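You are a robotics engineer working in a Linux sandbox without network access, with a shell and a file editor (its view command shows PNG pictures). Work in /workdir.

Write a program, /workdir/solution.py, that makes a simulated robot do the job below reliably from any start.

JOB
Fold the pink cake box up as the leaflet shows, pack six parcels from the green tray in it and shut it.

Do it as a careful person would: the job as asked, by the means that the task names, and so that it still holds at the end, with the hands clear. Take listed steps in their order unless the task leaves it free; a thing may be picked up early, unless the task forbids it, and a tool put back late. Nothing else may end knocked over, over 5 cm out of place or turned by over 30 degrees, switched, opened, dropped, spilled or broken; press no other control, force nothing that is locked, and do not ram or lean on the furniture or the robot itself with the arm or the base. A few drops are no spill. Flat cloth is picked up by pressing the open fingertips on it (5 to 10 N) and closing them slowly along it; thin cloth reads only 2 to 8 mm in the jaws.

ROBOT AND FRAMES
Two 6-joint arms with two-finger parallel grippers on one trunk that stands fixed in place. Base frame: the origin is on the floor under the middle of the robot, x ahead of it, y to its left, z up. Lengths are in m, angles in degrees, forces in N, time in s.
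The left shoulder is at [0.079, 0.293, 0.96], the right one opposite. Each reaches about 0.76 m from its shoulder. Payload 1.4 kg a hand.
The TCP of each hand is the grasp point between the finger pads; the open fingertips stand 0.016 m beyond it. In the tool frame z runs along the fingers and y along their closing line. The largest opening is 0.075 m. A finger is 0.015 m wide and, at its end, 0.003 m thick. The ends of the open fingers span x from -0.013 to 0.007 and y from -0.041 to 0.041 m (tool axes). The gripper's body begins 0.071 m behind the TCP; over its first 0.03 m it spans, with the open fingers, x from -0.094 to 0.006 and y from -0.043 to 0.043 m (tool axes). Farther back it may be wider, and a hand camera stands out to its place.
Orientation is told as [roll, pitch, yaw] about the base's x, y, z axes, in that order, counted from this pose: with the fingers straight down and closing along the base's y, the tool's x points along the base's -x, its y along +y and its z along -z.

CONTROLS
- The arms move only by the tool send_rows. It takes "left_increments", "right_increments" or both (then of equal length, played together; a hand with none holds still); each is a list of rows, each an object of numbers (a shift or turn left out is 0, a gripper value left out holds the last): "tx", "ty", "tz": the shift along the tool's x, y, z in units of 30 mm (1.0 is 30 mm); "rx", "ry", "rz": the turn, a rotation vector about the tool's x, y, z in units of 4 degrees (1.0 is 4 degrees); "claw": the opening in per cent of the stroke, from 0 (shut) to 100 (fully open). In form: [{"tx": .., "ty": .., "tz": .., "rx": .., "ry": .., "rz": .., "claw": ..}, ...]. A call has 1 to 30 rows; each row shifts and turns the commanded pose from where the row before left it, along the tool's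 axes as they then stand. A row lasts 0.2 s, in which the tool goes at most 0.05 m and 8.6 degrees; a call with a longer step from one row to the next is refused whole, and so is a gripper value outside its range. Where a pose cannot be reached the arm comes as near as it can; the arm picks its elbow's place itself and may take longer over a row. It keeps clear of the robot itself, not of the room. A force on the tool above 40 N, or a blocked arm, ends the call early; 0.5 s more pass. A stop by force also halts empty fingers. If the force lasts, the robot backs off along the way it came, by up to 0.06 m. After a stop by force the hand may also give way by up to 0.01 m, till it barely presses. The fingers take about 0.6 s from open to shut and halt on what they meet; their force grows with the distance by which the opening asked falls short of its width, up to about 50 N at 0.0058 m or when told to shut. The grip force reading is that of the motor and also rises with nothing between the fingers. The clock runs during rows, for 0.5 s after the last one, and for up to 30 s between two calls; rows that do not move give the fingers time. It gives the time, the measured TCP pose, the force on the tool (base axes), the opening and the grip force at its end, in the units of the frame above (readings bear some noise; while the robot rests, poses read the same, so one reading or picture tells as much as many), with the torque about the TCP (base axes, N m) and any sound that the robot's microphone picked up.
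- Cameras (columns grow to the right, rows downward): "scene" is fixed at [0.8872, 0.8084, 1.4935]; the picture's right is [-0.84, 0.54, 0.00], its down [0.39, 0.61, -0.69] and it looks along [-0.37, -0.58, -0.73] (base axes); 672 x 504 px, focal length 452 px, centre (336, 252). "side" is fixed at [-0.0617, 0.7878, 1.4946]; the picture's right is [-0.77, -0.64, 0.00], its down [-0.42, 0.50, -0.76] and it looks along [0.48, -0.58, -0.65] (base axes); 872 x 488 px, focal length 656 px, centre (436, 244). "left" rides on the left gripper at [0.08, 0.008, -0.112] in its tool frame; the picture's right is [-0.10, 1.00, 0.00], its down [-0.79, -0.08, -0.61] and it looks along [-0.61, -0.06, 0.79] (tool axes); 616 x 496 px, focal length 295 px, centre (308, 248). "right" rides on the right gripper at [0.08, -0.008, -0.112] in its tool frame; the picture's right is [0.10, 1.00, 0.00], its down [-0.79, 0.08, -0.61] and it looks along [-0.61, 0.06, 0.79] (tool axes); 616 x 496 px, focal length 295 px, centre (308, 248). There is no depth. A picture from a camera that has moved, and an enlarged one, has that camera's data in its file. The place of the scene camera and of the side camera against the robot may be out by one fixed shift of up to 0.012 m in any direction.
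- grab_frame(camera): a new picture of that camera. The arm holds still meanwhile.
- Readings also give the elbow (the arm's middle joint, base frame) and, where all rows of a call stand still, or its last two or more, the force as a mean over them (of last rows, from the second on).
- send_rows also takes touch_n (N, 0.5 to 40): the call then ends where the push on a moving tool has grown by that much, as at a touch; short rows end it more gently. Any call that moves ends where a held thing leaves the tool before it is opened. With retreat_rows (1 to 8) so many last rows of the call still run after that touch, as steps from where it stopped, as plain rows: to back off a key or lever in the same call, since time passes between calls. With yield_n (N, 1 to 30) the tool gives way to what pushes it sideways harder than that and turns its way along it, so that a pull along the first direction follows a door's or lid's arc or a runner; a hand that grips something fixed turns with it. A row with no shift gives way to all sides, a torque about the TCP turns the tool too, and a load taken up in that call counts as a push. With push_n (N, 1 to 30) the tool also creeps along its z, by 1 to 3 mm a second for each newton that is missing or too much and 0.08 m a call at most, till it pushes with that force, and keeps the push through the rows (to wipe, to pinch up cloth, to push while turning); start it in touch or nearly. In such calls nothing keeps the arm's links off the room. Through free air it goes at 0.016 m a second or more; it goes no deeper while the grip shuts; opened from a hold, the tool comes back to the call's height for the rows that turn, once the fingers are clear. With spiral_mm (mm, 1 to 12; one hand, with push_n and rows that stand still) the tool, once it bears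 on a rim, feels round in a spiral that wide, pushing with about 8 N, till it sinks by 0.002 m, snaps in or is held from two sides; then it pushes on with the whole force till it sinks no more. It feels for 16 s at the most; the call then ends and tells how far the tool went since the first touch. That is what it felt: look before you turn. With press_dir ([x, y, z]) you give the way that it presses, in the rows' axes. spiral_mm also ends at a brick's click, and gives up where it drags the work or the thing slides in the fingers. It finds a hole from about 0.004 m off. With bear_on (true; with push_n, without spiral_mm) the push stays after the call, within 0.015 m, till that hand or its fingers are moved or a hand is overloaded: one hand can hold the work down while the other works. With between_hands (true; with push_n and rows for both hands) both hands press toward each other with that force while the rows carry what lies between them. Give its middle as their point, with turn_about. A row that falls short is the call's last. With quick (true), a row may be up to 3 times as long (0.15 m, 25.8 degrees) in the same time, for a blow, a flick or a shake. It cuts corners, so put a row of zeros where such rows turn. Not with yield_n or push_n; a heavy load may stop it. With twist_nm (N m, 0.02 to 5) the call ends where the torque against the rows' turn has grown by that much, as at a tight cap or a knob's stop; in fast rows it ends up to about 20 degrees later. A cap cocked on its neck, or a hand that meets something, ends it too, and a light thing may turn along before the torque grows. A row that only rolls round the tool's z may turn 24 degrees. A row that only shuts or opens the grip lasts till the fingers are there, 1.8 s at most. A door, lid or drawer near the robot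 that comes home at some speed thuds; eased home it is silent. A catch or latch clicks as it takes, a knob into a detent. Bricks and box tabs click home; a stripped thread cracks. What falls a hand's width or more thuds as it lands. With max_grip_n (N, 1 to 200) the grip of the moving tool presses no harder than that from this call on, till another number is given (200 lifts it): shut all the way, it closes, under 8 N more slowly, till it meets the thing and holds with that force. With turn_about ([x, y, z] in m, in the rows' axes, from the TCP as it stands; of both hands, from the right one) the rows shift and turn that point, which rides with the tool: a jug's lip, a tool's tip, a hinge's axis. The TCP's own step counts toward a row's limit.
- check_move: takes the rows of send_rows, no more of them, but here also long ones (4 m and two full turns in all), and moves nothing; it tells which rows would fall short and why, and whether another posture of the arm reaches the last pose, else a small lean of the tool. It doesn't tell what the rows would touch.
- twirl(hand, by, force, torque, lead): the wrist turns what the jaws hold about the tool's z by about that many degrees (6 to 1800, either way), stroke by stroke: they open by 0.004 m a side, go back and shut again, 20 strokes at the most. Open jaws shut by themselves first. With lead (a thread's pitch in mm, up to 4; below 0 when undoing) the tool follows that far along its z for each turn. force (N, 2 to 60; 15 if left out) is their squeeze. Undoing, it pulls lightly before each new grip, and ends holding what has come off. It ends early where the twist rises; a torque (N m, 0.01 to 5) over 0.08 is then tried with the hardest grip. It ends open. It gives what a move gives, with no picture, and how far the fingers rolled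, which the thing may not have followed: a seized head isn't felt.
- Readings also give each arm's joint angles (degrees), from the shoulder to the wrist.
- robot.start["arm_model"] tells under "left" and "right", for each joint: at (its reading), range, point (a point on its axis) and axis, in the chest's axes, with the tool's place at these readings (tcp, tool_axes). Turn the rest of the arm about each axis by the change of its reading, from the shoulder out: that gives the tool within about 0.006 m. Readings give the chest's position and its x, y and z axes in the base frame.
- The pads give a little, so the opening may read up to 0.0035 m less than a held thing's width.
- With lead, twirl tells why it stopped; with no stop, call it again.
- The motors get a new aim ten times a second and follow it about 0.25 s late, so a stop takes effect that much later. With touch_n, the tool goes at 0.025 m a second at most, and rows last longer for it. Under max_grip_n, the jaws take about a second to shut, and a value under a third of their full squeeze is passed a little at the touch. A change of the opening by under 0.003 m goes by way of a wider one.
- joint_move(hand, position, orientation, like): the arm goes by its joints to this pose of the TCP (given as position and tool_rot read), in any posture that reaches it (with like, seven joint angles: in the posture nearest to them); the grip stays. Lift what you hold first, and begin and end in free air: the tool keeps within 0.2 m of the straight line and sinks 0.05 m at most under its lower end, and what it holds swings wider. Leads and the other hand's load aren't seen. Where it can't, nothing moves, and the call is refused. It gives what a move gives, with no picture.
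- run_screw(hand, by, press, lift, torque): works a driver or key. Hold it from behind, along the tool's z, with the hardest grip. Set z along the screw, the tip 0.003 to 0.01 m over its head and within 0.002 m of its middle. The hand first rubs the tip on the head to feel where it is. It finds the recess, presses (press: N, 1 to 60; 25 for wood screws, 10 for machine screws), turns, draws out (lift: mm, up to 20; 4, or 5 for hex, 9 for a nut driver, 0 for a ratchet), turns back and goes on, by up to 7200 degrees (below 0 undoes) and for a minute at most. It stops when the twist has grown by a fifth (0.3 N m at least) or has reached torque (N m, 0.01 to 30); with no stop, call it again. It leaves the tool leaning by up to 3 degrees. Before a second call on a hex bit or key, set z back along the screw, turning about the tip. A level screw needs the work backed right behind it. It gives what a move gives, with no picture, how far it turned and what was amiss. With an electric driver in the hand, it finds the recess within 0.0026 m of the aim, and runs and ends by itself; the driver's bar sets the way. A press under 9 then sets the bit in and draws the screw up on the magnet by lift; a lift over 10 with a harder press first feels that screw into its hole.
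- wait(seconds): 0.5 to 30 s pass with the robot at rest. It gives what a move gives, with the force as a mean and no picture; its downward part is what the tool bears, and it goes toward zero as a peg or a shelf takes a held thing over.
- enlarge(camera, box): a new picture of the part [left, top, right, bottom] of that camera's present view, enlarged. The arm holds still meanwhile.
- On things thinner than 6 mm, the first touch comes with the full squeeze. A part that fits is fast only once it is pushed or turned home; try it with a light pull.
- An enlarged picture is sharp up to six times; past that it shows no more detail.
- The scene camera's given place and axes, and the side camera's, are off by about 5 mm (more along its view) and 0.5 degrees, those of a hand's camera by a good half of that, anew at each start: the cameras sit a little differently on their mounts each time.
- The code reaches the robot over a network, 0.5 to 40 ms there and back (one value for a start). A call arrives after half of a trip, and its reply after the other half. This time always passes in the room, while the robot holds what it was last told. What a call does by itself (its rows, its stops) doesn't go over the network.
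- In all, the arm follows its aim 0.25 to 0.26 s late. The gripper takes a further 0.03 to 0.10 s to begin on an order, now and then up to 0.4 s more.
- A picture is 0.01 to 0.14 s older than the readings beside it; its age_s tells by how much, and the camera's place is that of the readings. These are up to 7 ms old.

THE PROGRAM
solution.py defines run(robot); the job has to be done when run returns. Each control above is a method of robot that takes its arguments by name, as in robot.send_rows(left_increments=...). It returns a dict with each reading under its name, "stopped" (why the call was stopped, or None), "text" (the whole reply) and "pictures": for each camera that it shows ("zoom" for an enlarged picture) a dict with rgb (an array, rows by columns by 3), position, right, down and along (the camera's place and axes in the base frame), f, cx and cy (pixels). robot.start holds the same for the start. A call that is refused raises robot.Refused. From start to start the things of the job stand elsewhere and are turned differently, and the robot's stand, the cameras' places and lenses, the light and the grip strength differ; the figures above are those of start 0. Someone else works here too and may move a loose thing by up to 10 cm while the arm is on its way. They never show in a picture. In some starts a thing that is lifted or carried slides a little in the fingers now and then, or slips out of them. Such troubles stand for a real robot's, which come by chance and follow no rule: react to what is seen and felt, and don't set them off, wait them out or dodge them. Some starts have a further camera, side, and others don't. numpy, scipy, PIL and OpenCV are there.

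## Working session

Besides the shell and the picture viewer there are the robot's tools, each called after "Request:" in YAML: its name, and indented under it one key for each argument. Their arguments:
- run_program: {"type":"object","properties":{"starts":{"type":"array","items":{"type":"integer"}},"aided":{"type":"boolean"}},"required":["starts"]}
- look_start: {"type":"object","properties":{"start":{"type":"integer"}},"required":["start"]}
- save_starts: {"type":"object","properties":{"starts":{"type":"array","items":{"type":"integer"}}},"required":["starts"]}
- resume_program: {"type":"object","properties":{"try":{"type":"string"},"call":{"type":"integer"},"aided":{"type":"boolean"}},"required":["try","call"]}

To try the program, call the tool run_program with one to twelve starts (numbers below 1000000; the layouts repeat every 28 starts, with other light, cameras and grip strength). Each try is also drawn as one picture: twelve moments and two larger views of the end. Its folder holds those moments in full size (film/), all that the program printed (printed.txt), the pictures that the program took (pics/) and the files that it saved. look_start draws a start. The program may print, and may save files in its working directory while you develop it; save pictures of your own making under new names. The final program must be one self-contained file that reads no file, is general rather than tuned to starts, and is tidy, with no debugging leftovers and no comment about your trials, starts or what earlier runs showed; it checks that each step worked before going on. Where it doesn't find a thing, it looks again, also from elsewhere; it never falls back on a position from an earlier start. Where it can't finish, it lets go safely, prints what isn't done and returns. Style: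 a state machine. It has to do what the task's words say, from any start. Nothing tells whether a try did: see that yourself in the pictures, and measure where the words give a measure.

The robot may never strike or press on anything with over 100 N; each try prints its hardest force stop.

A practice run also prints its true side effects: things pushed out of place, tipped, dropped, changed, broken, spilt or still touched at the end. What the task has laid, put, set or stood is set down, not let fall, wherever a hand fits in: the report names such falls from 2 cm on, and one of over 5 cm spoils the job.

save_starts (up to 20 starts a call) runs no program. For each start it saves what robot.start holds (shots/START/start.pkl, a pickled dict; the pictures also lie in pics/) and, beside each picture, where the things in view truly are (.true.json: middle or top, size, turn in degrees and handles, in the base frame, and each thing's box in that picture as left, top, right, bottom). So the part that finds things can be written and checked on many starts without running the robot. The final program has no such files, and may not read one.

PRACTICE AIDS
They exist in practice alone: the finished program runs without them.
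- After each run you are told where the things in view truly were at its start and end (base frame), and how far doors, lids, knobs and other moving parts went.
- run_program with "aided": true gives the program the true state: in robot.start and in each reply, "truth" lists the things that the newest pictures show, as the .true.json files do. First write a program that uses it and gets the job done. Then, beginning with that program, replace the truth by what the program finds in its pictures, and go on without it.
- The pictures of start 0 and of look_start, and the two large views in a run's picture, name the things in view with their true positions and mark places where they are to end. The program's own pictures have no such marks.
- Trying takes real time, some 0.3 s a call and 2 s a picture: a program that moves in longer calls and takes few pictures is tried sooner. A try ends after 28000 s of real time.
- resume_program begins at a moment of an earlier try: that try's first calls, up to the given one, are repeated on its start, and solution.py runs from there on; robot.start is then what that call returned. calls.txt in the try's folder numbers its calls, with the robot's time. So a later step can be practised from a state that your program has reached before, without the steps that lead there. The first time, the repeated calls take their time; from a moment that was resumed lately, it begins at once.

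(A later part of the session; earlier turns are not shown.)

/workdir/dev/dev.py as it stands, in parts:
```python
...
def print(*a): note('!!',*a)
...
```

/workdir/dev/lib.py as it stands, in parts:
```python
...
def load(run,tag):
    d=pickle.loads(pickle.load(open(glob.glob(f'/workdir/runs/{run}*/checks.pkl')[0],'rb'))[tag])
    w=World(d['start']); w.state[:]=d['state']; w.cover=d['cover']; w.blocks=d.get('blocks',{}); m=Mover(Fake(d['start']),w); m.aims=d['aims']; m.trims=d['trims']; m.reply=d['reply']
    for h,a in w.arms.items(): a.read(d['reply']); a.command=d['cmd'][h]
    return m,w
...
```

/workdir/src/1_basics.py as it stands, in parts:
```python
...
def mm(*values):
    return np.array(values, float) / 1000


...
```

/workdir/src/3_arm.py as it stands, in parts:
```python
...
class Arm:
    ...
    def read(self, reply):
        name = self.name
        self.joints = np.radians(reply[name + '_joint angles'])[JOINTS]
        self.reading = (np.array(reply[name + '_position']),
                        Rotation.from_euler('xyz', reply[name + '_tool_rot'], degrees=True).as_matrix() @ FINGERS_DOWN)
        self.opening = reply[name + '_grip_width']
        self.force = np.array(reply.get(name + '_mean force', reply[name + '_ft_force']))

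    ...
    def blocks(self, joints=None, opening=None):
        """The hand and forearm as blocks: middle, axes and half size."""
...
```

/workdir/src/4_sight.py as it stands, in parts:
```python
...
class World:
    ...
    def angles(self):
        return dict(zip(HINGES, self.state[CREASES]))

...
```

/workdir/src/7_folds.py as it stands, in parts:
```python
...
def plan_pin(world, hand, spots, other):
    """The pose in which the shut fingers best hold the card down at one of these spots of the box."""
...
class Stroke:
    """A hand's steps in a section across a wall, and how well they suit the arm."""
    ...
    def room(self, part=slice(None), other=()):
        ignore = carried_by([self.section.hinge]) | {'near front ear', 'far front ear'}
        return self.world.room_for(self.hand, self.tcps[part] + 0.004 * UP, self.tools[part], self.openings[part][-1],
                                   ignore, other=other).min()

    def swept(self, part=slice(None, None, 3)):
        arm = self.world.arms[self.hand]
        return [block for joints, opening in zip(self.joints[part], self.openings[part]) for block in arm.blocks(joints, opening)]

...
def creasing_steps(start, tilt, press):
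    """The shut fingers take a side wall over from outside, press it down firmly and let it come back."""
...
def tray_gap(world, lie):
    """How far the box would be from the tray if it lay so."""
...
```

```bash
cd /workdir && cat src/3_arm.py; cat dev/lib.py; sed -n 1,40p runs/076_start125/log.txt
```

```text
# ---------------------------------------------------------------- the arms
FINGERTIP = 0.016
STROKE = 0.075
# How far ahead the end of the forearm, the wrist and the hand's camera must stay of the trunk.
TRUNK_TO_FOREARM, TRUNK_TO_WRIST, TRUNK_TO_CAMERA = 0.18, 0.15, 0.195
LINK = 0.045
JOINTS = [0, 1, 3, 4, 5, 6]
# The errors of an arm: a small turn and shift ahead of each joint, each joint's sag per N m,
# and the turn and shift of the camera on its mount.
ARM_ERRORS = 48
SAG, MOUNT = slice(36, 42), slice(42, 48)
USUAL_SAG = np.radians([0, 0.03, 0.05, 0.5, 0.6, 0])
MOTOR_GIVE = np.radians([0.17, 0.17, 0.14, 3.0, 3.0, 4.5])


def finger_points(side, opening):
    """Corners of a finger in the tool's frame."""
    profile = mm((6, 16, 3), (-7, 16, 3), (6, -14, 8), (-33, -14, 7), (6, -53, 24), (-65, -40, 14),
                 (-94, -48, 22), (-94, -66, 22), (6, -66, 24))
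    return np.array([(x, side * (opening / 2 + y), z) for x, z, thick in profile for y in (0, thick)])


def block_points(low, high):
    return mm(*[(x, y, z) for x in (low[0], high[0]) for y in (low[1], high[1]) for z in (low[2], high[2])])


PALM = block_points((-96, -45, -85), (7, 45, -63))
WRIST = block_points((-92, -30, -190), (-14, 30, -85))
STALK = block_points((-20, -20, -134), (100, 20, -98))


def _outline_points(sections, spacing):
    """Points round a body that is given by its cross-sections: z, least and most x, least and most y."""
    sections, points = np.array(sections, float), []
    for z in np.linspace(sections[0, 0], sections[-1, 0], int(np.ptp(sections[:, 0]) / spacing) + 2):
        x0, x1, y0, y1 = (np.interp(z, sections[:, 0], column) for column in sections.T[1:])
        xs, ys = (np.linspace(a, b, int((b - a) / spacing) + 2) for a, b in ((x0, x1), (y0, y1)))
        points += [(x, y, z) for x in xs for y in ys if x in (x0, x1) or y in (y0, y1) or z == sections[-1, 0]]
    return np.array(points) / 1000


FINGER_SKIN = _outline_points([(-66, -94, 6, 0, 24), (-48, -94, 6, 0, 20), (-40, -65, 6, 0, 17), (-26, -45, 6, 0, 12),
                               (-6, -26, 6, 0, 7), (16, -7, 6, 0, 3)], 9)
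BODY_SKIN = np.vstack([_outline_points([(-100, -96, 7, -55, 55), (-64, -96, 7, -55, 55)], 12),
                       _outline_points([(-225, -90, 0, -40, 40), (-100, -90, -5, -35, 35)], 18),
                       _outline_points([(-134, 0, 100, -22, 22), (-96, 0, 100, -22, 22)], 12)])


def hand_skin(opening):
    """Points all over the hand, and the gap that each should keep from other things."""
    finger = FINGER_SKIN + [0, opening / 2, 0]
    points = np.vstack([finger, finger * [1, -1, 1], BODY_SKIN])
    return points, np.clip(0.12 * (FINGERTIP - points[:, 2]) - 0.001, -0.003, 0.01)


def camera_pose(picture):
    return np.array(picture['position']), nearest_rotation(np.column_stack([picture[k] for k in ('right', 'down', 'along')]))


class Arm:
    """Kinematics of one arm, as its motors read it and as it truly stands."""

    def __init__(self, name, start, errors):
        model, chest = start['arm_model'][name], np.round(start['chest position'], 3)
        self.name, self.errors = name, errors
        self.home = np.radians(model['at'])[JOINTS]
        self.limits = np.radians(model['range'])[JOINTS]
        self.points = np.array(model['point'])[JOINTS] + chest
        self.axes = np.array([unit(a) for a in np.array(model['axis'])[JOINTS]])
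        self.tcp = np.array(model['tcp']) + chest
        self.tool = nearest_rotation(np.array(model['tool_axes']).T)
        self.read(start)
        self.command = self.reading
        place, axes = camera_pose(start['pictures'][name])
        self.camera = (place - self.reading[0]) @ self.reading[1], self.reading[1].T @ axes

    def error_spread(self):
        spread = np.zeros(ARM_ERRORS)
        for i, axis in enumerate(self.axes):
            spread[6 * i:6 * i + 6] = [np.radians(0.3)] * 3 + [0.0008] * 3
        spread[:6] = [np.radians(1.0)] * 3 + [0.003] * 3
        spread[SAG] = np.radians([1e-3, 0.05, 0.15, 0.3, 0.3, 0.1])
        spread[MOUNT] = [np.radians(0.35)] * 3 + [0.004] * 3
        cover = np.diag(spread ** 2)
        for i, axis in enumerate(self.axes):
            cover[6 * i:6 * i + 3, 6 * i:6 * i + 3] += np.outer(axis, axis) * np.radians(1.2 if i < 2 else 2.2) ** 2
        return cover

    def read(self, reply):
        name = self.name
        self.joints = np.radians(reply[name + '_joint angles'])[JOINTS]
        self.reading = (np.array(reply[name + '_position']),
                        Rotation.from_euler('xyz', reply[name + '_tool_rot'], degrees=True).as_matrix() @ FINGERS_DOWN)
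        self.opening = reply[name + '_grip_width']
        self.force = np.array(reply.get(name + '_mean force', reply[name + '_ft_force']))

    def chain(self, joints, errors=None):
        """TCP, tool axes, and for each joint its point, its axis and the axes of the link ahead of it."""
        links, points = np.zeros((6, 3, 3)), np.zeros((6, 3))
        axes, shift = np.eye(3), np.zeros(3)
        for i in range(6):
            links[i], points[i] = axes, axes @ self.points[i] + shift
            if errors is not None:
                points[i] += axes @ errors[6 * i + 3:6 * i + 6]
                axes = axes @ turn(errors[6 * i:6 * i + 3])
            axes = axes @ turn(self.axes[i] * (joints[i] - self.home[i]))
            shift = points[i] - axes @ self.points[i]
        return axes @ self.tcp + shift, axes @ self.tool, points, np.einsum('ijk,ik->ij', links, self.axes), links

    def weight_torques(self, joints):
        tcp, tool, points, axes, _ = self.chain(joints)
        centres = np.array([points[0], (points[1] + points[2]) / 2, (points[2] + points[3]) / 2,
                            points[4], points[5], tcp + tool @ mm(-40, 0, -100)])
        weights = 9.81 * np.array([0, 1.5, 1.0, 0.45, 0.4, 0.7])
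        levers = np.array([weights[i:] @ (centres[i:] - points[i]) for i in range(6)])
        return (cross(levers, -UP) * axes).sum(1)

    def true_chain(self, joints):
        return self.chain(joints + (USUAL_SAG + self.errors[SAG]) * self.weight_torques(joints), self.errors)

    def corrected(self, place, axes):
        """Where a frame on the hand truly is that the motors read at this place."""
        (read_tcp, read_tool), (tcp, tool) = self.chain(self.joints)[:2], self.true_chain(self.joints)[:2]
        change = tool @ read_tool.T
        return tcp + change @ (place - read_tcp), change @ axes

    @property
    def pose(self):
        return self.corrected(*self.reading)

    def reach(self, tcps, tools):
        """Rough joint readings for many poses at once, and the degrees that are left to the nearest limit."""
        (base, shoulder, elbow, wrist, side, roll), (swing, pitch, _, _, yaw, twist) = self.points, self.axes
        crossing = side + yaw * ((roll - side) @ yaw)
        hubs = tcps + tools @ ((crossing - self.tcp) @ self.tool)
        turns = np.zeros(hubs.shape[:-1] + (6,))
        turns[..., 0] = angle_about(swing, crossing - base, hubs - base)
        centres = base + spun(hubs - base, swing, -turns[..., 0])
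        ahead, across = (spun(tools @ (v @ self.tool), swing, -turns[..., 0]) for v in (twist, yaw))
        turns[..., 4] = (np.arcsin(np.clip(ahead @ pitch, -1, 1)) - np.arcsin(twist @ pitch)) * np.sign(cross(yaw, twist) @ pitch)
        bend = angle_about(pitch, spun(twist, yaw, turns[..., 4]), ahead)
        turns[..., 5] = angle_about(twist, yaw, spun(spun(across, pitch, -bend), yaw, -turns[..., 4]))
        span = centres - spun(crossing - wrist, pitch, bend) - shoulder
        upper, lower = elbow - shoulder, wrist - elbow
        cosine = ((span ** 2).sum(-1) - upper @ upper - lower @ lower) / (2 * np.linalg.norm(upper) * np.linalg.norm(lower))
        turns[..., 2] = np.arccos(np.clip(cosine, -1, 1)) - angle_about(pitch, upper, lower)
        turns[..., 1] = angle_about(pitch, upper + spun(lower, pitch, turns[..., 2]), span)
        turns[..., 3] = bend - turns[..., 1] - turns[..., 2]
        offsets = (self.errors[:36].reshape(6, 6)[:, :3] * self.axes).sum(1)
        joints = (self.home + turns - offsets + np.pi) % (2 * np.pi) - np.pi
        room = np.minimum(np.degrees(joints - self.limits[:, 0]) - [0, 0, 20, 0, 0, 0], np.degrees(self.limits[:, 1] - joints) - [0, 0, 8, 0, 0, 0])
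        eyes, forearms = tcps + tools @ self.camera[0], base + spun(span + shoulder - base, swing, turns[..., 0])
        spare = np.min([hubs[..., 0] - TRUNK_TO_WRIST,
                        eyes[..., 0] - TRUNK_TO_CAMERA + np.maximum(np.abs(eyes[..., 1]) - 0.2, 0),
                        forearms[..., 0] - TRUNK_TO_FOREARM + np.maximum(np.abs(forearms[..., 1]) - 0.12, 0)], 0)
        return joints, np.minimum(room.min(-1), 500 * spare)

    def solve(self, tcp, tool, seed=None, margin=2.):
        """Joint readings that bring the hand truly to this pose, or None."""
        low, high = self.limits[:, 0] + np.radians(margin), self.limits[:, 1] - np.radians(margin)
        if seed is None:
            seed = self.reach(tcp, tool)[0]
        joints, last = np.clip(seed, low, high), np.inf
        for _ in range(40):
            place, axes, points, joint_axes, _ = self.true_chain(joints)
            miss = np.r_[tcp - place, 0.2 * turn_vector(tool @ axes.T)]
            size = np.linalg.norm(miss)
            if size < 1e-4:
                return joints
            if abs(last - size) < 2e-5:
                break
            slopes = np.vstack([cross(joint_axes, place - points).T, 0.2 * joint_axes.T])
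            step = slopes.T @ np.linalg.solve(slopes @ slopes.T + 5e-5 * np.eye(6), miss)
            joints, last = np.clip(joints + step * min(1, 0.4 / np.abs(step).max()), low, high), size
        return None

    def pushing(self, joints, force, point):
        """Joint aims with which the soft arm, standing at these angles, pushes so at a point of the tool."""
        tcp, tool, points, axes, _ = self.true_chain(joints)
        aims = joints + (MOTOR_GIVE + USUAL_SAG) * (cross(axes, tcp + tool @ point - points) @ force)
        return np.clip(aims, *(self.limits + [0.01, -0.01]).T)

    def blocks(self, joints=None, opening=None):
        """The hand and forearm as blocks: middle, axes and half size."""
        tcp, tool, points = self.true_chain(self.joints if joints is None else joints)[:3]
        half = 500 * (self.opening if opening is None else opening)
        corners = [((-28, -half - 7, -8), (6, half + 7, 16)), ((-55, -half - 14, -33), (6, half + 14, -8)),
                   ((-96, -half - 24, -66), (7, half + 24, -33)), ((-96, -62, -100), (7, 62, -64)),
                   ((-90, -42, -260), (0, 42, -100)), ((0, -22, -134), (100, 22, -96))]
        blocks = [(tcp + tool @ (mm(*low) + mm(*high)) / 2, tool, (mm(*high) - mm(*low)) / 2) for low, high in corners]
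        for start, end in zip(points[2:5], points[3:6]):
            axes = np.linalg.qr(np.column_stack([end - start, UP, [1, 2, 3]]))[0]
            blocks.append(((start + end) / 2, axes, np.array([np.linalg.norm(end - start) / 2, 0, 0]) + LINK))
        return blocks

    def spine(self, joints):
        """Roughly, points along the middle of the links from the elbow on, for many postures at once."""
        turns = joints - self.home + (self.errors[:36].reshape(6, 6)[:, :3] * self.axes).sum(1)
        points = np.repeat(self.points[None], len(joints), 0)
        for i in range(4, -1, -1):
            points[:, i + 1:] = self.points[i] + spun(points[:, i + 1:] - self.points[i], self.axes[i], turns[:, i, None])
        return np.hstack([np.linspace(points[:, i], points[:, i + 1], count, axis=1) for i, count in ((2, 8), (3, 3), (4, 3))])

    def hand_parts(self, opening=None):
        opening = self.opening if opening is None else opening
        return [finger_points(1, opening), finger_points(-1, opening), PALM, WRIST, STALK]

    def bodies(self):
        """The arm as convex point clouds in the room, the hand's parts first."""
        tcp, tool, points = self.true_chain(self.joints)[:3]
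        ball = np.vstack([np.eye(3), -np.eye(3), block_points((-600,) * 3, (600,) * 3)])
        links = [np.vstack([points[i] + 0.05 * ball, points[i + 1] + 0.05 * ball]) for i in range(1, 5)]
        return [tcp + part @ tool.T for part in self.hand_parts()] + links
import glob,pickle,sys,time
for _f in sorted(glob.glob('/workdir/src/*.py')): exec(compile(open(_f).read(),_f,'exec'))
np.set_printoptions(suppress=True,linewidth=200,precision=2)
def save(n,im): cv2.imwrite(n,im[...,::-1])
def overlay(w,v):
    im=v.rgb.copy(); E=w.edges(v,w.frames())
    for u,b in zip(E.pixels,E.banded): cv2.circle(im,(int(u[0]),int(u[1])),1,(0,255,255) if b else (0,0,255),-1)
    cs,_=cv2.findContours(v.hidden.astype('u1'),cv2.RETR_LIST,cv2.CHAIN_APPROX_SIMPLE); cv2.drawContours(im,cs,-1,(0,255,0),1)
    return im
def grid(ims,n=3,size=None):
    size=size or ims[0].shape[1::-1]
    ims=[cv2.resize(i,size,interpolation=cv2.INTER_AREA) for i in ims]; ims+= [ims[0]*0]*(-len(ims)%n)
    return np.vstack([np.hstack(ims[i:i+n]) for i in range(0,len(ims),n)])
class Fake:
    def __init__(s,start): s.start=start
def load(run,tag):
    d=pickle.loads(pickle.load(open(glob.glob(f'/workdir/runs/{run}*/checks.pkl')[0],'rb'))[tag])
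    w=World(d['start']); w.state[:]=d['state']; w.cover=d['cover']; w.blocks=d.get('blocks',{}); m=Mover(Fake(d['start']),w); m.aims=d['aims']; m.trims=d['trims']; m.reply=d['reply']
    for h,a in w.arms.items(): a.read(d['reply']); a.command=d['cmd'][h]
    return m,w
def looks(run):
    start,L=pickle.load(open(glob.glob(f'/workdir/runs/{run}*/looks.pkl')[0],'rb'))
    return start,L
def at_look(start,l):
    w=World(start); w.state[:]=l['state']; w.cover=l['cover'].astype('f8')
    for h,a in w.arms.items(): a.read(l['reply'])
    return w,View(w,l['cam'],l['pic'])
SHORT={'near':'left side','far':'right side','near wing':'left lid wing','far wing':'right lid wing','rim':'wall top','inner':'inner wall','front':'front wall','back':'back wall','near front ear':'left front ear','far front ear':'right front ear','near back ear':'left back ear','far back ear':'right back ear','lid':'box lid','tuck':'tuck'}
def tnow(l,part):
    r=[t['now'] for t in l['truth'] or [] if t['name'].endswith(SHORT.get(part,part)) and 'now' in t]
    return r[0] if r else None
import json
def start(k): return pickle.load(open(f'/workdir/shots/{k}/start.pkl','rb'))
def truth(k):
    T=[]
    for f in sorted(glob.glob(f'/workdir/shots/{k}/pics/*.true.json')):
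        d=json.load(open(f))
        for t in (d if isinstance(d,list) else d.get('things')):
            if not any(t['name']==u['name'] and t.get('centre')==u.get('centre') for u in T): T.append(t)
    return T
def thing(k,name): return [t for t in truth(k) if t['name']==name]
0 STATE survey t=0 [0 0 0] 
0   see s survey 0.95/411  d [-3  2  0]
0 STATE calibrate t=0 [492 187  33] 
4   see l calibrate 0.97/299  d [-2  2  0] e [-5  0  0]
7   see l calibrate 0.96/233  d [-1  0  0] e [-6  1  0]
10   see l calibrate 0.98/170  d [0 1 0] e [-7  2  0]
13   see l calibrate 1.00/180  d [-1  1  0] e [-8  3  0]
17   see r calibrate 0.95/251  d [4 4 0] e [-4  7  0]
20   see r calibrate 0.99/348  d [4 3 0] e [-1  9  0]
23   see r calibrate 0.99/295  d [1 1 0] e [0 9 1]
26   see r calibrate 1.00/210  d [ 0 -1  0] e [0 8 1]
30 STATE near_side t=57 [495 196  34] 
33   see l pin 0.98/127  d [0 0 0] e [0 9 0]
38   see l drag_blank 0.98/238  d [-2 -2 -3] e [-1  6  0]
41   see l nip 0.81,0.75/98  d [ 3 -2  0] e [2 4 1]
49   see l look_across 0.98/182  d [-1  3  0] e [-1  5  1] nea=18(17)
50   see s look_across 0.88/102  d [0 1 0] e [-1  7  1] nea=18(17)
53   see l nip 0.99/132  d [ 1 -3  0] e [0 4 1] nea=18(17)
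64   see l look_across 0.55,0.87/138  d [13 14  2] e [-1  5  0] nea=2(27)
65   see s look_across 0.87/139  d [1 3 0] e [0 7 0] nea=2(27)
68   see l nip 0.84,0.82/93  d [ 1 -1  0] e [1 6 0] nea=29(27)
71   see l nip 0.99/142  d [-1  1  0] e [0 7 0] nea=28(27)
81   see l look_across 0.54,0.85/130  d [12 10  2] e [0 7 0] nea=53(48)
82   see s look_across 0.94/154  d [0 1 0] e [0 8 1] nea=53(48)
82 !! Trying to fold the side walls: the near wall is out of reach
82 STATE recover t=135 [431 223  36] nea=48
85   see l find_box 0.99/356  d [ 0 -1  0] e [0 7 0] nea=51(48)
86   see s find_box 0.95/236  d [0 1 0] e [0 8 1] nea=52(48)
86 STATE near_side t=142 [431 223  36] nea=48
86 !! Trying to fold the side walls: the near wall is out of reach
86 STATE recover t=142 [431 223  36] nea=48
89   see l find_box 0.99/360  d [0 0 0] e [0 8 1] nea=51(48)
90   see s find_box 0.95/233  d [0 0 0] e [0 8 1] nea=51(48)
90 STATE near_side t=146 [431 223  36] nea=48
90 !! Trying to fold the side walls: the near wall is out of reach
90 STATE recover t=146 [431 223  36] nea=48
93   see l find_box 1.00/363  d [0 0 0] e [0 8 1] nea=51(48)
94   see s find_box 0.95/241  d [0 0 0] e [0 8 1] nea=51(48)
94 STATE near_side t=150 [431 223  36] nea=48
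94 !! Trying to fold the side walls: the near wall is out of reach
```

```bash
cd /workdir && cat > /tmp/a1.py <<'EOF'
exec(open('/workdir/dev/lib.py').read())
for run,call in (('076_start125',86),('076_start135',71)):
    m,w=load(run,call)
    print(run,w.box_lie,w.angles['near'],w.table_edge,w.blocks['tray'][0], tray_gap(w,w.box_lie))
    ways = [creasing_steps(min(w.angles['near'], 80), tilt, 21) for tilt in (-12, 0, 12, 24)]
    found=[(t,o,p,f,Stroke(w,'near','left',wy,o,p,f)) for (t,wy),o,p,f in product(zip((-12,0,12,24),ways),(0,),(0,12,-12,24,-24),(-1,1))]
    for t,o,p,f,s in found:
        if s.slack>0:
            spots = [mm(x, y, 0) for x, y in ((0, -112), (-40, -112), (40, -112))]
            print(t,o,p,f,round(s.slack,1),round(s.room()*1000,1), plan_pin(w,'right',spots,s.swept()) is not None, plan_pin(w,'right',spots,[]) is not None)
EOF
timeout 300 python3 /tmp/a1.py; cat dev/dry.py; for k in $(seq 0 27); do python3 - <<EOF
import json,glob
for f in glob.glob('/workdir/shots/$k/pics/*scene.true.json')[:1]:
    d=json.load(open(f)); d=d if isinstance(d,list) else d['things']
    print($k,[(t['name'],[round(x,3) for x in t.get('centre',t.get('top',[]))],t.get('turn',t.get('yaw'))) for t in d if 'cake box' == t['name'] or 'tray' in t['name']])
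EOF
done
```

```text
076_start125 [ 0.43  0.22 35.66] 51.59278159307835 0.0 [ 0.58 -0.18  0.72] 0.0954329089622169
-12 0 0 -1 27.1 24.2 False True
-12 0 12 -1 27.9 24.0 False True
-12 0 -12 -1 32.3 24.0 False True
-12 0 24 -1 20.8 23.8 True True
-12 0 -24 -1 20.9 23.8 False True
0 0 0 -1 44.5 25.5 False True
0 0 12 -1 38.4 25.3 False True
0 0 -12 -1 30.8 25.3 False True
0 0 24 -1 25.6 25.1 True True
0 0 -24 -1 16.2 25.1 False True
12 0 0 -1 36.5 25.5 False True
12 0 12 -1 44.5 25.3 True True
12 0 -12 -1 23.6 25.3 False True
12 0 24 -1 31.9 25.1 True True
12 0 -24 -1 9.8 25.1 False True
24 0 0 -1 27.0 25.5 False True
24 0 12 -1 39.5 25.3 True True
24 0 -12 -1 14.6 25.3 False True
24 0 24 -1 39.6 25.1 True True
24 0 -24 -1 1.4 25.1 False True
076_start135 [ 0.45  0.27 33.73] 38.82985876695781 0.0 [ 0.63 -0.1   0.72] 0.06323117424142839
-12 0 0 -1 40.6 18.0 False True
-12 0 12 -1 28.9 17.8 True True
-12 0 -12 -1 40.3 17.8 False True
-12 0 24 -1 17.1 17.6 True True
-12 0 -24 -1 25.7 17.6 False True
0 0 0 -1 44.4 22.3 False True
0 0 12 -1 35.5 22.0 True True
0 0 -12 -1 32.2 22.0 False True
0 0 24 -1 24.1 21.8 True True
0 0 -24 -1 18.9 21.8 False True
12 0 0 -1 34.0 22.8 False True
12 0 12 -1 43.6 22.6 True True
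12 0 -12 -1 22.8 22.6 False True
12 0 24 -1 32.6 22.4 True True
12 0 -24 -1 10.6 22.4 False True
24 0 0 -1 22.4 23.9 False True
24 0 12 -1 32.8 23.7 True True
24 0 -12 -1 11.9 23.7 False True
24 0 24 -1 42.5 23.5 True True
24 0 -24 -1 0.6 23.5 False True
"""kinematic dry run: dry.py starts..."""
import os,sys; os.environ['OMP_NUM_THREADS']=os.environ['OPENBLAS_NUM_THREADS']='1'
exec(open('/workdir/dev/lib.py').read()); cv2.setNumThreads(1)
import traceback
class Refused(Exception): pass
class Mock:
    Refused=Refused
    def __init__(s,k):
        s.start=start(k); s.w=World(s.start); s.A=s.w.arms; s.t=0; s.n=0; s.pics=0; s.open={h:.075 for h in s.A}; s.job=None; s.low=[]
    def reply(s,**x):
        r=dict(stopped=None,text='',time=s.t,**x); s.n+=1
        for h,a in s.A.items():
            p,R=a.chain(a.joints)[:2]; j=np.zeros(7); j[JOINTS]=np.degrees(a.joints)
            grip=s.job.state in('take','put') and s.open[h]<.001
            r.update({h+'_position':p,h+'_tool_rot':Rotation.from_matrix(R@FINGERS_DOWN).as_euler('xyz',degrees=True),h+'_joint angles':j,h+'_grip_width':.035 if grip else max(s.open[h],.002*(s.job.state not in('take','put'))),h+'_ft_force':[0,0,0],h+'_finger_force':20*grip})
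        return r
    def send_rows(s,**a):
        n=0
        for h,arm in s.A.items():
            for row in a.get(h+'_increments',[]):
                if 'claw' in row: s.open[h]=row['claw']*.00075
            if h+'_increments' in a: n=len(a[h+'_increments']); arm.joints=s.job.mover.aims[h].copy()
        assert 0<n<=30; s.t+=.2*n+.5
        return s.reply(**({'heard':'click'} if sys._getframe(4).f_code.co_name=='press_rim' else {}))
    def wait(s,seconds): s.t+=seconds; return s.reply()
    def joint_move(s,**a): return s.reply()
    def grab_frame(s,camera): s.pics+=1; return dict(pictures={camera:s.start['pictures'][camera]})
    def enlarge(s,camera,box): s.pics+=1; return dict(pictures={'zoom':s.start['pictures'][camera]})
def dry(k):
    global find_parcels,find_tray,print,parcel_near
    out=[]; print=lambda *a:out.append(' '.join(map(str,a))); R=Mock(k); job=R.job=Job(R); w=job.world
    A={h:0 for h in HINGES}; tray=thing(k,'green tray'); P=[Parcel(np.array(t['centre']),t['yaw']) for t in thing(k,'parcel')]
    def study(w,v,*a,**kw):
        for hs,(ang,votes) in list(w.loose.items()):
            if votes.any(): continue
            h=hs[0]
            if 'ear' in h: A[h]=-8 if ang[-1,0]<30 else 89
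            elif h=='inner': A[h]=14
            elif hs==('front',): A[h]=42
            elif h=='front': A.update(front=90,rim=84,inner=96)
            elif h=='back' and ang[0,0]>30: A.update(back=88,lid=94)
            elif h=='back': A[h]=20 if ang[0,0]<5 else 41; A['lid']=4
            else: A[h]=22 if A[h]<8 else 52 if A[h]<36 else 90
            for h in hs: w.expect(h,A[h],2)
            w.loose[hs]=ang,votes+1
        return True
    World.study=study; World.fit_fingertips=lambda *a:2; World.__doc__=''
    find_parcels=lambda v,m,r:[(p.place,p.yaw,1.2) for p in ([job.spot(i) for i in job.packed]+P)[:6]]
    parcel_near=lambda v,place,d:min(P+[job.goal_for(Hold('right',0,0,False))],key=lambda p:np.linalg.norm(p.place-place))._replace(place=place) if 0 else PN[0]
    PN=[None]; tp=globals().setdefault('_tp',take_parcel)
    def take(m,p,h): PN[0]=p; out.append(h.hand[0]+'%d'%h.pitch+'s'*(h.shift>0)+'L'*h.lengthwise); return tp(m,p,h)
    globals()['take_parcel']=take
    job.see_tray=job.mark_tray; t0=time.time()
    try:
        while job.state!='done' and sum(job.setbacks.values())<4:
            s0=job.state; job.step()
            if s0 in('survey','near_side','far_side'): out.append(str((w.box_lie*[1e3,1e3,1]).round().astype(int)))
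    except Exception: out.append(traceback.format_exc()[-700:])
    return '%d: %s | %s t=%.0f calls %d pics %d cpu %.0f'%(k,' '.join(out),job.state,R.t,R.n,R.pics,time.time()-t0)
if __name__=='__main__':
    from multiprocessing import Pool
    with Pool(2) as p:
        for r in p.imap(dry,[int(a) for a in sys.argv[1:]]): sys.stdout.write(r+'\n'); sys.stdout.flush()
0 []
1 [('green tray', [0.442, -0.198, 0.726], -147.0)]
2 [('green tray', [0.42, -0.148, 0.726], -108.0)]
3 [('green tray', [0.412, -0.172, 0.726], 109.0)]
4 []
5 [('green tray', [0.519, -0.115, 0.726], -16.0)]
6 [('green tray', [0.363, -0.282, 0.726], -20.0)]
7 []
8 []
9 []
10 []
11 [('green tray', [0.442, -0.221, 0.726], 179.0)]
12 [('green tray', [0.48, -0.211, 0.726], -47.0)]
13 []
14 []
15 [('green tray', [0.415, -0.198, 0.726], 119.0)]
16 [('green tray', [0.464, -0.208, 0.726], -139.0)]
17 [('green tray', [0.477, -0.205, 0.726], 56.0)]
18 [('green tray', [0.399, -0.268, 0.726], 86.0)]
19 [('green tray', [0.52, -0.257, 0.726], 39.0)]
20 [('green tray', [0.449, -0.196, 0.726], -129.0)]
21 []
22 []
23 [('green tray', [0.622, -0.097, 0.726], -87.0)]
24 [('green tray', [0.493, -0.247, 0.726], 35.0)]
25 []
26 []
27 [('green tray', [0.471, -0.169, 0.726], -158.0)]
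```

```bash
cd /workdir && cat src/5_finding.py src/9_parcels.py
```

```text
# ---------------------------------------------------------------- finding things in maps of the table
TRAY = mm(200, 260, 12)
PARCEL = mm(64, 36, 19)
PARCEL_LEVEL = TABLE + 0.0035 + PARCEL[2] / 2


def level_grid(low, high, pitch, height):
    """Points of a map, rows along x and columns along y."""
    x, y = np.meshgrid(*(np.arange(a, b, pitch) for a, b in zip(low, high)), indexing='ij')
    return np.stack([x, y, np.full_like(x, height)], -1)


def seen_from_above(view, grid):
    """The logarithms of red, green and blue at the points of a map, and which of them the view shows."""
    return (*np.moveaxis(sample(view.log, view.project(grid)), -1, 0),
            view.shows(grid.reshape(-1, 3)).reshape(grid.shape[:2]))


def rectangle(size):
    return np.array([(-1, -1), (1, -1), (1, 1), (-1, 1)]) * size[:2] / 2


def stencil(outlines, yaw, pitch, half):
    shape = np.zeros((2 * half + 1,) * 2, np.uint8)
    for outline in outlines:
        corners = outline @ about(UP, yaw)[:2, :2].T / pitch + half
        cv2.fillPoly(shape, [np.round(corners[:, ::-1] * 16).astype(np.int32)], 1, shift=4)
    return shape.astype(np.float32)


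def find_shape(views, colour, outlines, height, yaws, pitch=0.005):
    """Place, turn and quality of a flat shape's best match in a map of where its colour is."""
    grid = level_grid((0.1, -0.8), (1.0, 0.9), pitch, height)
    votes = sum(np.clip(colour(red, green, blue), -1, 1) * shown for red, green, blue, shown in
                (seen_from_above(view, grid) for view in views))
    half, best = int(max(np.linalg.norm(o, axis=1).max() for o in outlines) / pitch) + 5, (-np.inf,)
    padded = np.pad(np.clip(votes, -1, 1).astype(np.float32), half)
    for yaw in yaws:
        shape = stencil(outlines, yaw, pitch, half)
        weights = 2 * shape - cv2.dilate(shape, np.ones((9, 9)))
        scores = cv2.matchTemplate(padded, weights, cv2.TM_CCORR) / np.abs(weights).sum()
        if scores.max() > best[0]:
            best = scores.max(), grid[np.unravel_index(scores.argmax(), scores.shape)], yaw
    return best[1], best[2], best[0]


def find_blank(views):
    def pink(red, green, blue):
        return np.where(green > np.log(262), (blue - green + 0.05) / 0.05, np.minimum(blue - green + 0.08, red - green - 0.05) / 0.1)

    return find_shape(views, pink, [panel[3] for panel in PANELS.values()], TABLE + CARD, range(-180, 180, 3))


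def find_tray(views):
    def green_tint(red, green, blue):
        return np.minimum(green - red - 0.01, green - blue - 0.03) / 0.08

    return find_shape(views, green_tint, [rectangle(TRAY)], TABLE + TRAY[2], range(0, 180, 3))


def find_table_edge(views, box, pitch=0.005):
    """The x of the last long straight change of colour between the robot and the box."""
    grid = level_grid((0.1, box[1] - 0.45), (box[0] - 0.06, box[1] + 0.5), pitch, TABLE)
    steps = np.zeros(len(grid) - 4)
    for view in views:
        red, _, blue, shown = seen_from_above(view, grid)
        change = (red - blue)[4:] - (red - blue)[:-4] + 0.3 * np.abs(red[4:] - red[:-4])
        both = shown[4:] & shown[:-4]
        steps = np.maximum(steps, [np.median(row[seen]) if seen.sum() > 45 else 0 for row, seen in zip(change, both)])
    clear = np.flatnonzero(steps > 0.1)
    return grid[clear[-1] + 1, 0, 0] if len(clear) else None


def parcel_colours(red, green, shown):
    """How much each point looks like a parcel, which is dark green, and like the yellow band across it."""
    disc = cv2.getStructuringElement(cv2.MORPH_ELLIPSE, (45, 45))
    darker, greener = (cv2.morphologyEx((layer + 1) * shown, cv2.MORPH_CLOSE, disc) - 1 - layer for layer in (red, red - green))
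    bright, yellow = (cv2.morphologyEx(layer, cv2.MORPH_TOPHAT, np.ones((7, 7))) for layer in (red, red - green))
    dark = np.clip(np.maximum(darker / 0.25 - 0.25, greener / 0.2 - 1), 0, 1) * np.clip((green - red) / 0.08, 0, 1) * shown
    band = np.clip(np.minimum(bright / 0.35, yellow / 0.15), 0, 1) * np.minimum(2 * cv2.morphologyEx(dark, cv2.MORPH_CLOSE, np.ones((7, 7))), 1)
    return np.maximum(dark, band), band


def find_parcels(view, middle, reach, pitch=0.0015):
    """Place, turn and quality of each parcel that lies flat about a point."""
    grid = level_grid(middle[:2] - reach - 0.05, middle[:2] + reach + 0.05, pitch, middle[2])
    red, green, _, shown = seen_from_above(view, grid)
    dark, band = parcel_colours(red, green, shown)
    half = int(0.055 / pitch)

    def match(yaw, slant, part):
        """The top and the foot of a parcel seen aslant lie apart in the map, to either side of its middle."""
        slant = slant @ about(UP, yaw)[:2, :2]
        outline = cv2.convexHull(np.vstack([rectangle(PARCEL) + slant, rectangle(PARCEL) - slant]).astype(np.float32))[:, 0]
        body, strip = (stencil([o], yaw, pitch, half) for o in (outline, rectangle(mm(2, 32)) + slant))
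        rim = cv2.dilate(body, np.ones((9, 9))) - body
        return (cv2.filter2D(dark[part], -1, body / body.sum() - 0.7 * rim / rim.sum(), borderType=cv2.BORDER_CONSTANT)
                + cv2.filter2D(band[part], -1, 0.5 * strip / strip.sum(), borderType=cv2.BORDER_CONSTANT))

    rough, found = np.max([match(yaw, np.zeros(2), ...) for yaw in range(0, 180, 15)], 0), []
    while rough.max() > 0.5 and len(found) < 12:
        cell = np.unravel_index(rough.argmax(), rough.shape)
        part = tuple(slice(max(k - half - 10, 0), k + half + 11) for k in cell)
        away = grid[cell] - view.place
        near = np.linalg.norm(grid[part] - grid[cell], axis=-1) < 0.012
        scores = np.array([match(yaw, away[:2] / -away[2] * PARCEL[2] / 2, part) * near for yaw in range(0, 180, 3)])
        step, *best = np.unravel_index(scores.argmax(), scores.shape)
        place = grid[part][tuple(best)]
        found.append((place, 3. * step, scores.max()))
        rough[cell] = 0
        rough[(np.abs((grid - place) @ about(UP, 3. * step))[..., :2] < PARCEL[:2] * 0.8).all(-1)] = 0
    return [(place, yaw, quality) for place, yaw, quality in found
            if quality > 0.7 and not any(better > quality and np.linalg.norm(other - place) < 0.03 for other, _, better in found)]


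def stray_colours(view, known):
    """A picture of half the size: 1 for a parcel that is not a known one, -1 where there is none, and 0 where one may be hidden."""
    red, green, _ = np.moveaxis(cv2.resize(view.log, None, fx=0.5, fy=0.5, interpolation=cv2.INTER_AREA), -1, 0)
    shown = (~view.hidden[::2, ::2]).astype(np.uint8)
    dark = cv2.morphologyEx(parcel_colours(red, green, shown)[0], cv2.MORPH_CLOSE, np.ones((3, 3)))
    walls = view.silhouette({name: frame for name, frame in view.world.frames().items() if name != 'floor'}, 2)
    for place, axes, half in known:
        corners = view.project(place + (np.array(list(product((-1, 1), repeat=3))) * (half + 0.004)) @ axes.T)
        cv2.fillConvexPoly(shown, cv2.convexHull(np.clip(corners / 2, -999, 999).astype(np.int32)), 0)
    shown[[0, -1]] = shown[:, [0, -1]] = 0
    return (np.maximum(2 * dark - 1, 0.65 * walls - 1) * shown).astype(np.float32)


def find_stray(views, known, grid, count=400):
    """Place and axes of a further parcel, if the pictures are explained clearly better by one that does not lie flat; else None."""
    maps, chance = [stray_colours(view, known) for view in views], np.random.default_rng(0)
    faces = np.array([np.roll(point, k) for k in range(3) for point in product((-1, 1), *[(-0.75, -0.25, 0.25, 0.75)] * 2)])
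    areas = np.trunc(faces) * PARCEL[2] / PARCEL / 32
    rough = sum(sample(blurred(colours, 3), view.project(grid) / 2) for view, colours in zip(views, maps))

    def match(places, axes):
        """How much of a parcel's colour such a parcel covers in all pictures, less the other colours (in broad faces)."""
        points, total = places[:, None] + faces * PARCEL / 2 @ np.swapaxes(axes, 1, 2), 0
        for view, colours in zip(views, maps):
            rays = (view.place - places) / np.linalg.norm(view.place - places, axis=1, keepdims=True)
            total += (sample(colours, view.project(points) / 2) * np.abs(np.einsum('ni,nij->nj', rays, axes) @ areas.T)).sum(1)
        return total

    def fit(tilting):
        """Shake many guesses less and less, and each time keep the best; a guess is the place of the foot and a turn."""
        feet = np.repeat([np.r_[grid[np.unravel_index(rough.argmax(), rough.shape)][:2], TABLE]], count, 0)
        turns = Rotation.random(count, chance) if tilting else Rotation.from_rotvec(np.outer(chance.uniform(0, np.pi, count), UP))
        for spread in np.geomspace(1, 0.08, 24):
            feet = feet + chance.normal(0, 0.008 * spread, (count, 3))
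            feet[:, 2] = np.clip(feet[:, 2], TABLE - 0.002, TABLE + (0.06 if tilting else 0.005))
            turns = Rotation.from_rotvec(chance.normal(0, 0.35 * spread, (count, 3)) * [tilting, tilting, 1]) * turns
            axes = turns.as_matrix()
            places = feet + np.outer(np.abs(axes[:, 2]) @ PARCEL / 2, UP)
            scores = match(places, axes)
            best = np.argsort(-scores)[:count // 5].repeat(5)
            feet, turns = feet[best], turns[best]
        return scores.max(), (places[best[0]], axes[best[0]])

    (flat, _), (tilted, stray) = fit(False), fit(True)
    return stray if tilted > 1.05 * max(flat, 0.5) + 0.17 else None


# ---------------------------------------------------------------- the parcels
PADS = mm(0, 0, 9)
SPOTS = [mm(x, y, 0) for y in (41, -30) for x in (52, -52, 0)]
RELAY = mm(0, -150, 0)
# How a hand has a parcel: its pitch, how far off the parcel's middle, whether the jaws span its length,
# and by how much more they are opened to take it.
Hold = namedtuple('Hold', 'hand pitch shift lengthwise leeway', defaults=(0, 0, False, 0.022))
Parcel = namedtuple('Parcel', 'place yaw')


def parcel_block(parcel):
    return parcel.place, about(UP, parcel.yaw), PARCEL / 2


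def overlaps(place, parcel):
    return (np.abs((place - parcel.place) @ about(UP, parcel.yaw))[:2] < 0.8 * PARCEL[:2] - [0.006, 0]).all()


def over(pose, height):
    """A pose above another; a hand that reaches far out at a slant is drawn back as it rises."""
    lean = pose[1][:, 2] * [1, 1, 0]
    return pose[0] + height * (UP - 0.5 * lean * (np.linalg.norm(lean) > 0.62)), pose[1]


def handiest_hold(world, parcel, hold, leeway):
    """The cost and the pose of the best way to have a parcel so, with the jaws open by a leeway; or None."""
    yaw, motions = parcel.yaw + 90 * hold.lengthwise, []
    for heading, roll in product((yaw, yaw + 180), np.array([0, 10, -10, 20, -20]) / (1 + hold.lengthwise)):
        tool = about(UP, heading) @ about([1, 0, 0], roll) @ about([0, 1, 0], -hold.pitch) @ FINGERS_DOWN
        lift = 0.0015 + 0.35 * jaws_for(hold, hold.leeway) * abs(ray(roll)[1])
        tcp = parcel.place + np.r_[-hold.shift * ray(heading), lift] - tool @ PADS
        motions.append((0.6 * abs(roll), [tcp, over((tcp, tool), 0.07)[0]], [tool] * 2))
    motion = handiest(world, hold.hand, motions, jaws_for(hold, leeway), 0.004, other=[])
    if motion is None:
        return None
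    slack = world.arms[hold.hand].reach(np.array(motion[1]), np.array(motion[2]))[1].min()
    return motion[0] + max(15 - slack, 0) + 0.1 * abs(hold.pitch), (motion[1][0], motion[2][0])


def jaws_for(hold, leeway):
    return min(PARCEL[0 if hold.lengthwise else 1] + leeway, STROKE)


def plan_put(world, goal, hold, pivot=24):
    """The cost and the pose with which a held parcel is best set down, pivoting a little in the jaws; or None."""
    puts = [(put[0] + 0.5 * abs(change), put[1]) for change in range(-pivot, pivot + 1, 12)
            if (put := handiest_hold(world, goal, hold._replace(pitch=hold.pitch + change), 0.008))]
    return min(puts, key=lambda put: put[0], default=None)


def plan_hold(world, hand, parcel, goal_for, pivot):
    """The hold with which a hand can best take a parcel to its goal, or None."""
    for manner in ((0, False, 0.022), (0.018, False, 0.022), (0, False, 0.012), (0, True, 0.012), (0.009, True, 0.012), (0.015, True, 0.012)):
        holds = [(take[0] + put[0], hold) for pitch in (-24, -12, 0, 12, 24, 36, 42, 46) for hold in [Hold(hand, pitch, *manner)]
                 if (take := handiest_hold(world, parcel, hold, hold.leeway)) and (put := plan_put(world, goal_for(hold), hold, pivot))]
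        if holds:
            return min(holds, key=lambda option: option[0])[1]
    return None


def parcel_near(view, place, within):
    """The parcel that a picture shows nearest to a place, or None."""
    found = [Parcel(np.r_[at[:2], place[2]], yaw) for at, yaw, _ in find_parcels(view, place, within)]
    return min((parcel for parcel in found if np.linalg.norm(parcel.place - place) < within),
               key=lambda parcel: np.linalg.norm(parcel.place - place), default=None)


def take_parcel(mover, parcel, hold):
    """Look at a parcel from above it, grip it and lift it. Returns the hold, which may be farther off the middle than planned."""
    world, hand, jaws = mover.world, hold.hand, jaws_for(hold, hold.leeway)
    pose, holds = handiest_hold(world, parcel, hold, hold.leeway)[1], [hold._replace(shift=hold.shift + more) for more in (0, 0.005, 0.01)]
    for _ in range(3):
        mover.travel(hand, over(pose, 0.055), jaws)
        mover.rest()
        above, parcel = pose, parcel_near(mover.view(hand), parcel.place, 0.045)
        takes = [(hold, take[1]) for hold in holds if parcel and (take := handiest_hold(world, parcel, hold, hold.leeway - 0.006))]
        if not takes:
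            raise Trouble('a parcel is not where it was')
        hold, pose = takes[0]
        if np.less(pose_gap(above, pose), (0.012, 15)).all():
            break
    else:
        raise Trouble('a parcel is not seen alike twice')
    mover.line(hand, [over(pose, 0.033)])
    mover.settle(hand, over(pose, 0.03), 0.0015, 2)
    mover.follow(hand, [over(pose, height) for height in (0.018, 0.008, 0, 0)])
    lift_parcel(mover, hand, pose)
    return hold


def lift_parcel(mover, hand, pose):
    mover.grip(hand, 0., max_grip_n=20)
    if not has_parcel(mover, hand) or mover.follow(hand, [over(pose, height) for height in (0.005, 0.02, 0.04, 0.065)], carrying=True):
        raise Trouble('a parcel was missed or slipped')


def has_parcel(mover, hand):
    return mover.arms[hand].opening > 0.012 and mover.squeeze(hand) > 4


def put_parcel(mover, goal, hold):
    put = plan_put(mover.world, goal, hold)
    if put is None:
        raise Trouble('there is no room to set the parcel down')
    mover.travel(hold.hand, over(put[1], 0.065))
    pose, = mover.confirm(hold.hand, put[1])
    lower_parcel(mover, hold.hand, pose, 0.0105)
    mover.follow(hold.hand, [over(pose, height) for height in (0.005, 0.02, 0.04, 0.065)])


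def lower_parcel(mover, hand, pose, leeway):
    if not has_parcel(mover, hand) or mover.follow(hand, [over(pose, height) for height in (0.05, 0.035, 0.028, 0.028)], carrying=True):
        raise Trouble('a parcel slipped')
    mover.settle(hand, over(pose, 0.028), 0.0015, 2)
    if not has_parcel(mover, hand):
        raise Trouble('a parcel slipped')
    mover.follow(hand, [over(pose, height) for height in (0.017, 0.008, 0.001, -0.002, -0.002)], carrying=True)
    mover.grip(hand, mover.arms[hand].opening + leeway, max_grip_n=200)


def drawn_back(pose, distance):
    return pose[0] - distance * pose[1][:, 2], pose[1]


def stray_grips(place, axes, k):
    """The motions in which jaws can take a parcel by its top, across one of its axes."""
    for side, pitch, depth, shift in product((1, -1), range(-45, 46, 15), (0.012, 0.004), (0, 0.007, -0.007)):
        across = side * axes[:, k]
        down = about(across, pitch) @ unit(across * across[2] - UP)
        tool, top = np.column_stack([cross(across, down), across, down]), 1 / np.abs(down @ axes / (PARCEL / 2)).max()
        pose = place + tool @ ([shift, 0, min(depth - top, 0)] - PADS), tool
        cost = 0.15 * abs(pitch) - 12 * abs(down @ axes[:, 2]) + 1000 * (abs(shift) - depth)
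        yield cost, [pose[0], drawn_back(pose, 0.05)[0], over(pose, 0.065)[0]], [tool] * 3


def stray_puts(place, axes, grip, spot):
    """The motions in which a parcel that is gripped so comes down nearly enough on its broad face to settle on it."""
    for lean, tool in stances(spread=(0, 20, 35, 50)):
        change = tool @ grip[1].T
        upward = np.abs((change @ axes)[2])
        pose = np.r_[spot[:2], TABLE + 0.004 + upward @ PARCEL / 2] + change @ (grip[0] - place), tool
        if upward[2] > 0.55:
            yield 0.1 * lean - 40 * upward[2], [pose[0], drawn_back(pose, 0.05)[0], over(pose, 0.08)[0]], [tool] * 3


def plan_righting(world, hand, place, axes, spot):
    """For a parcel that leans or stands: the jaws' opening, where they grip it and where they let it go; or None."""
    for leeway, k in product((0.026, 0.013), (1, 2, 0)):
        jaws = min(PARCEL[k] + leeway, STROKE)
        if abs(axes[2, k]) < 0.7 and (take := handiest(world, hand, stray_grips(place, axes, k), jaws, 0.004, other=[])):
            grip = take[1][0], take[2][0]
            if put := handiest(world, hand, stray_puts(place, axes, grip, spot), PARCEL[k] + 0.02, other=[]):
                return jaws, grip, (put[1][0], put[2][0])
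    return None


def right_parcel(mover, hand, jaws, take, put):
    mover.travel(hand, drawn_back(take, 0.05), jaws)
    mover.settle(hand, drawn_back(take, 0.036), 0.0015, 2)
    mover.follow(hand, [drawn_back(take, distance) for distance in (0.024, 0.012, 0, 0)])
    lift_parcel(mover, hand, take)
    mover.travel(hand, over(put, 0.08))
    lower_parcel(mover, hand, put, 0.02)
    mover.follow(hand, [drawn_back(put, distance) for distance in (0.005, 0.015, 0.03, 0.05)])
```

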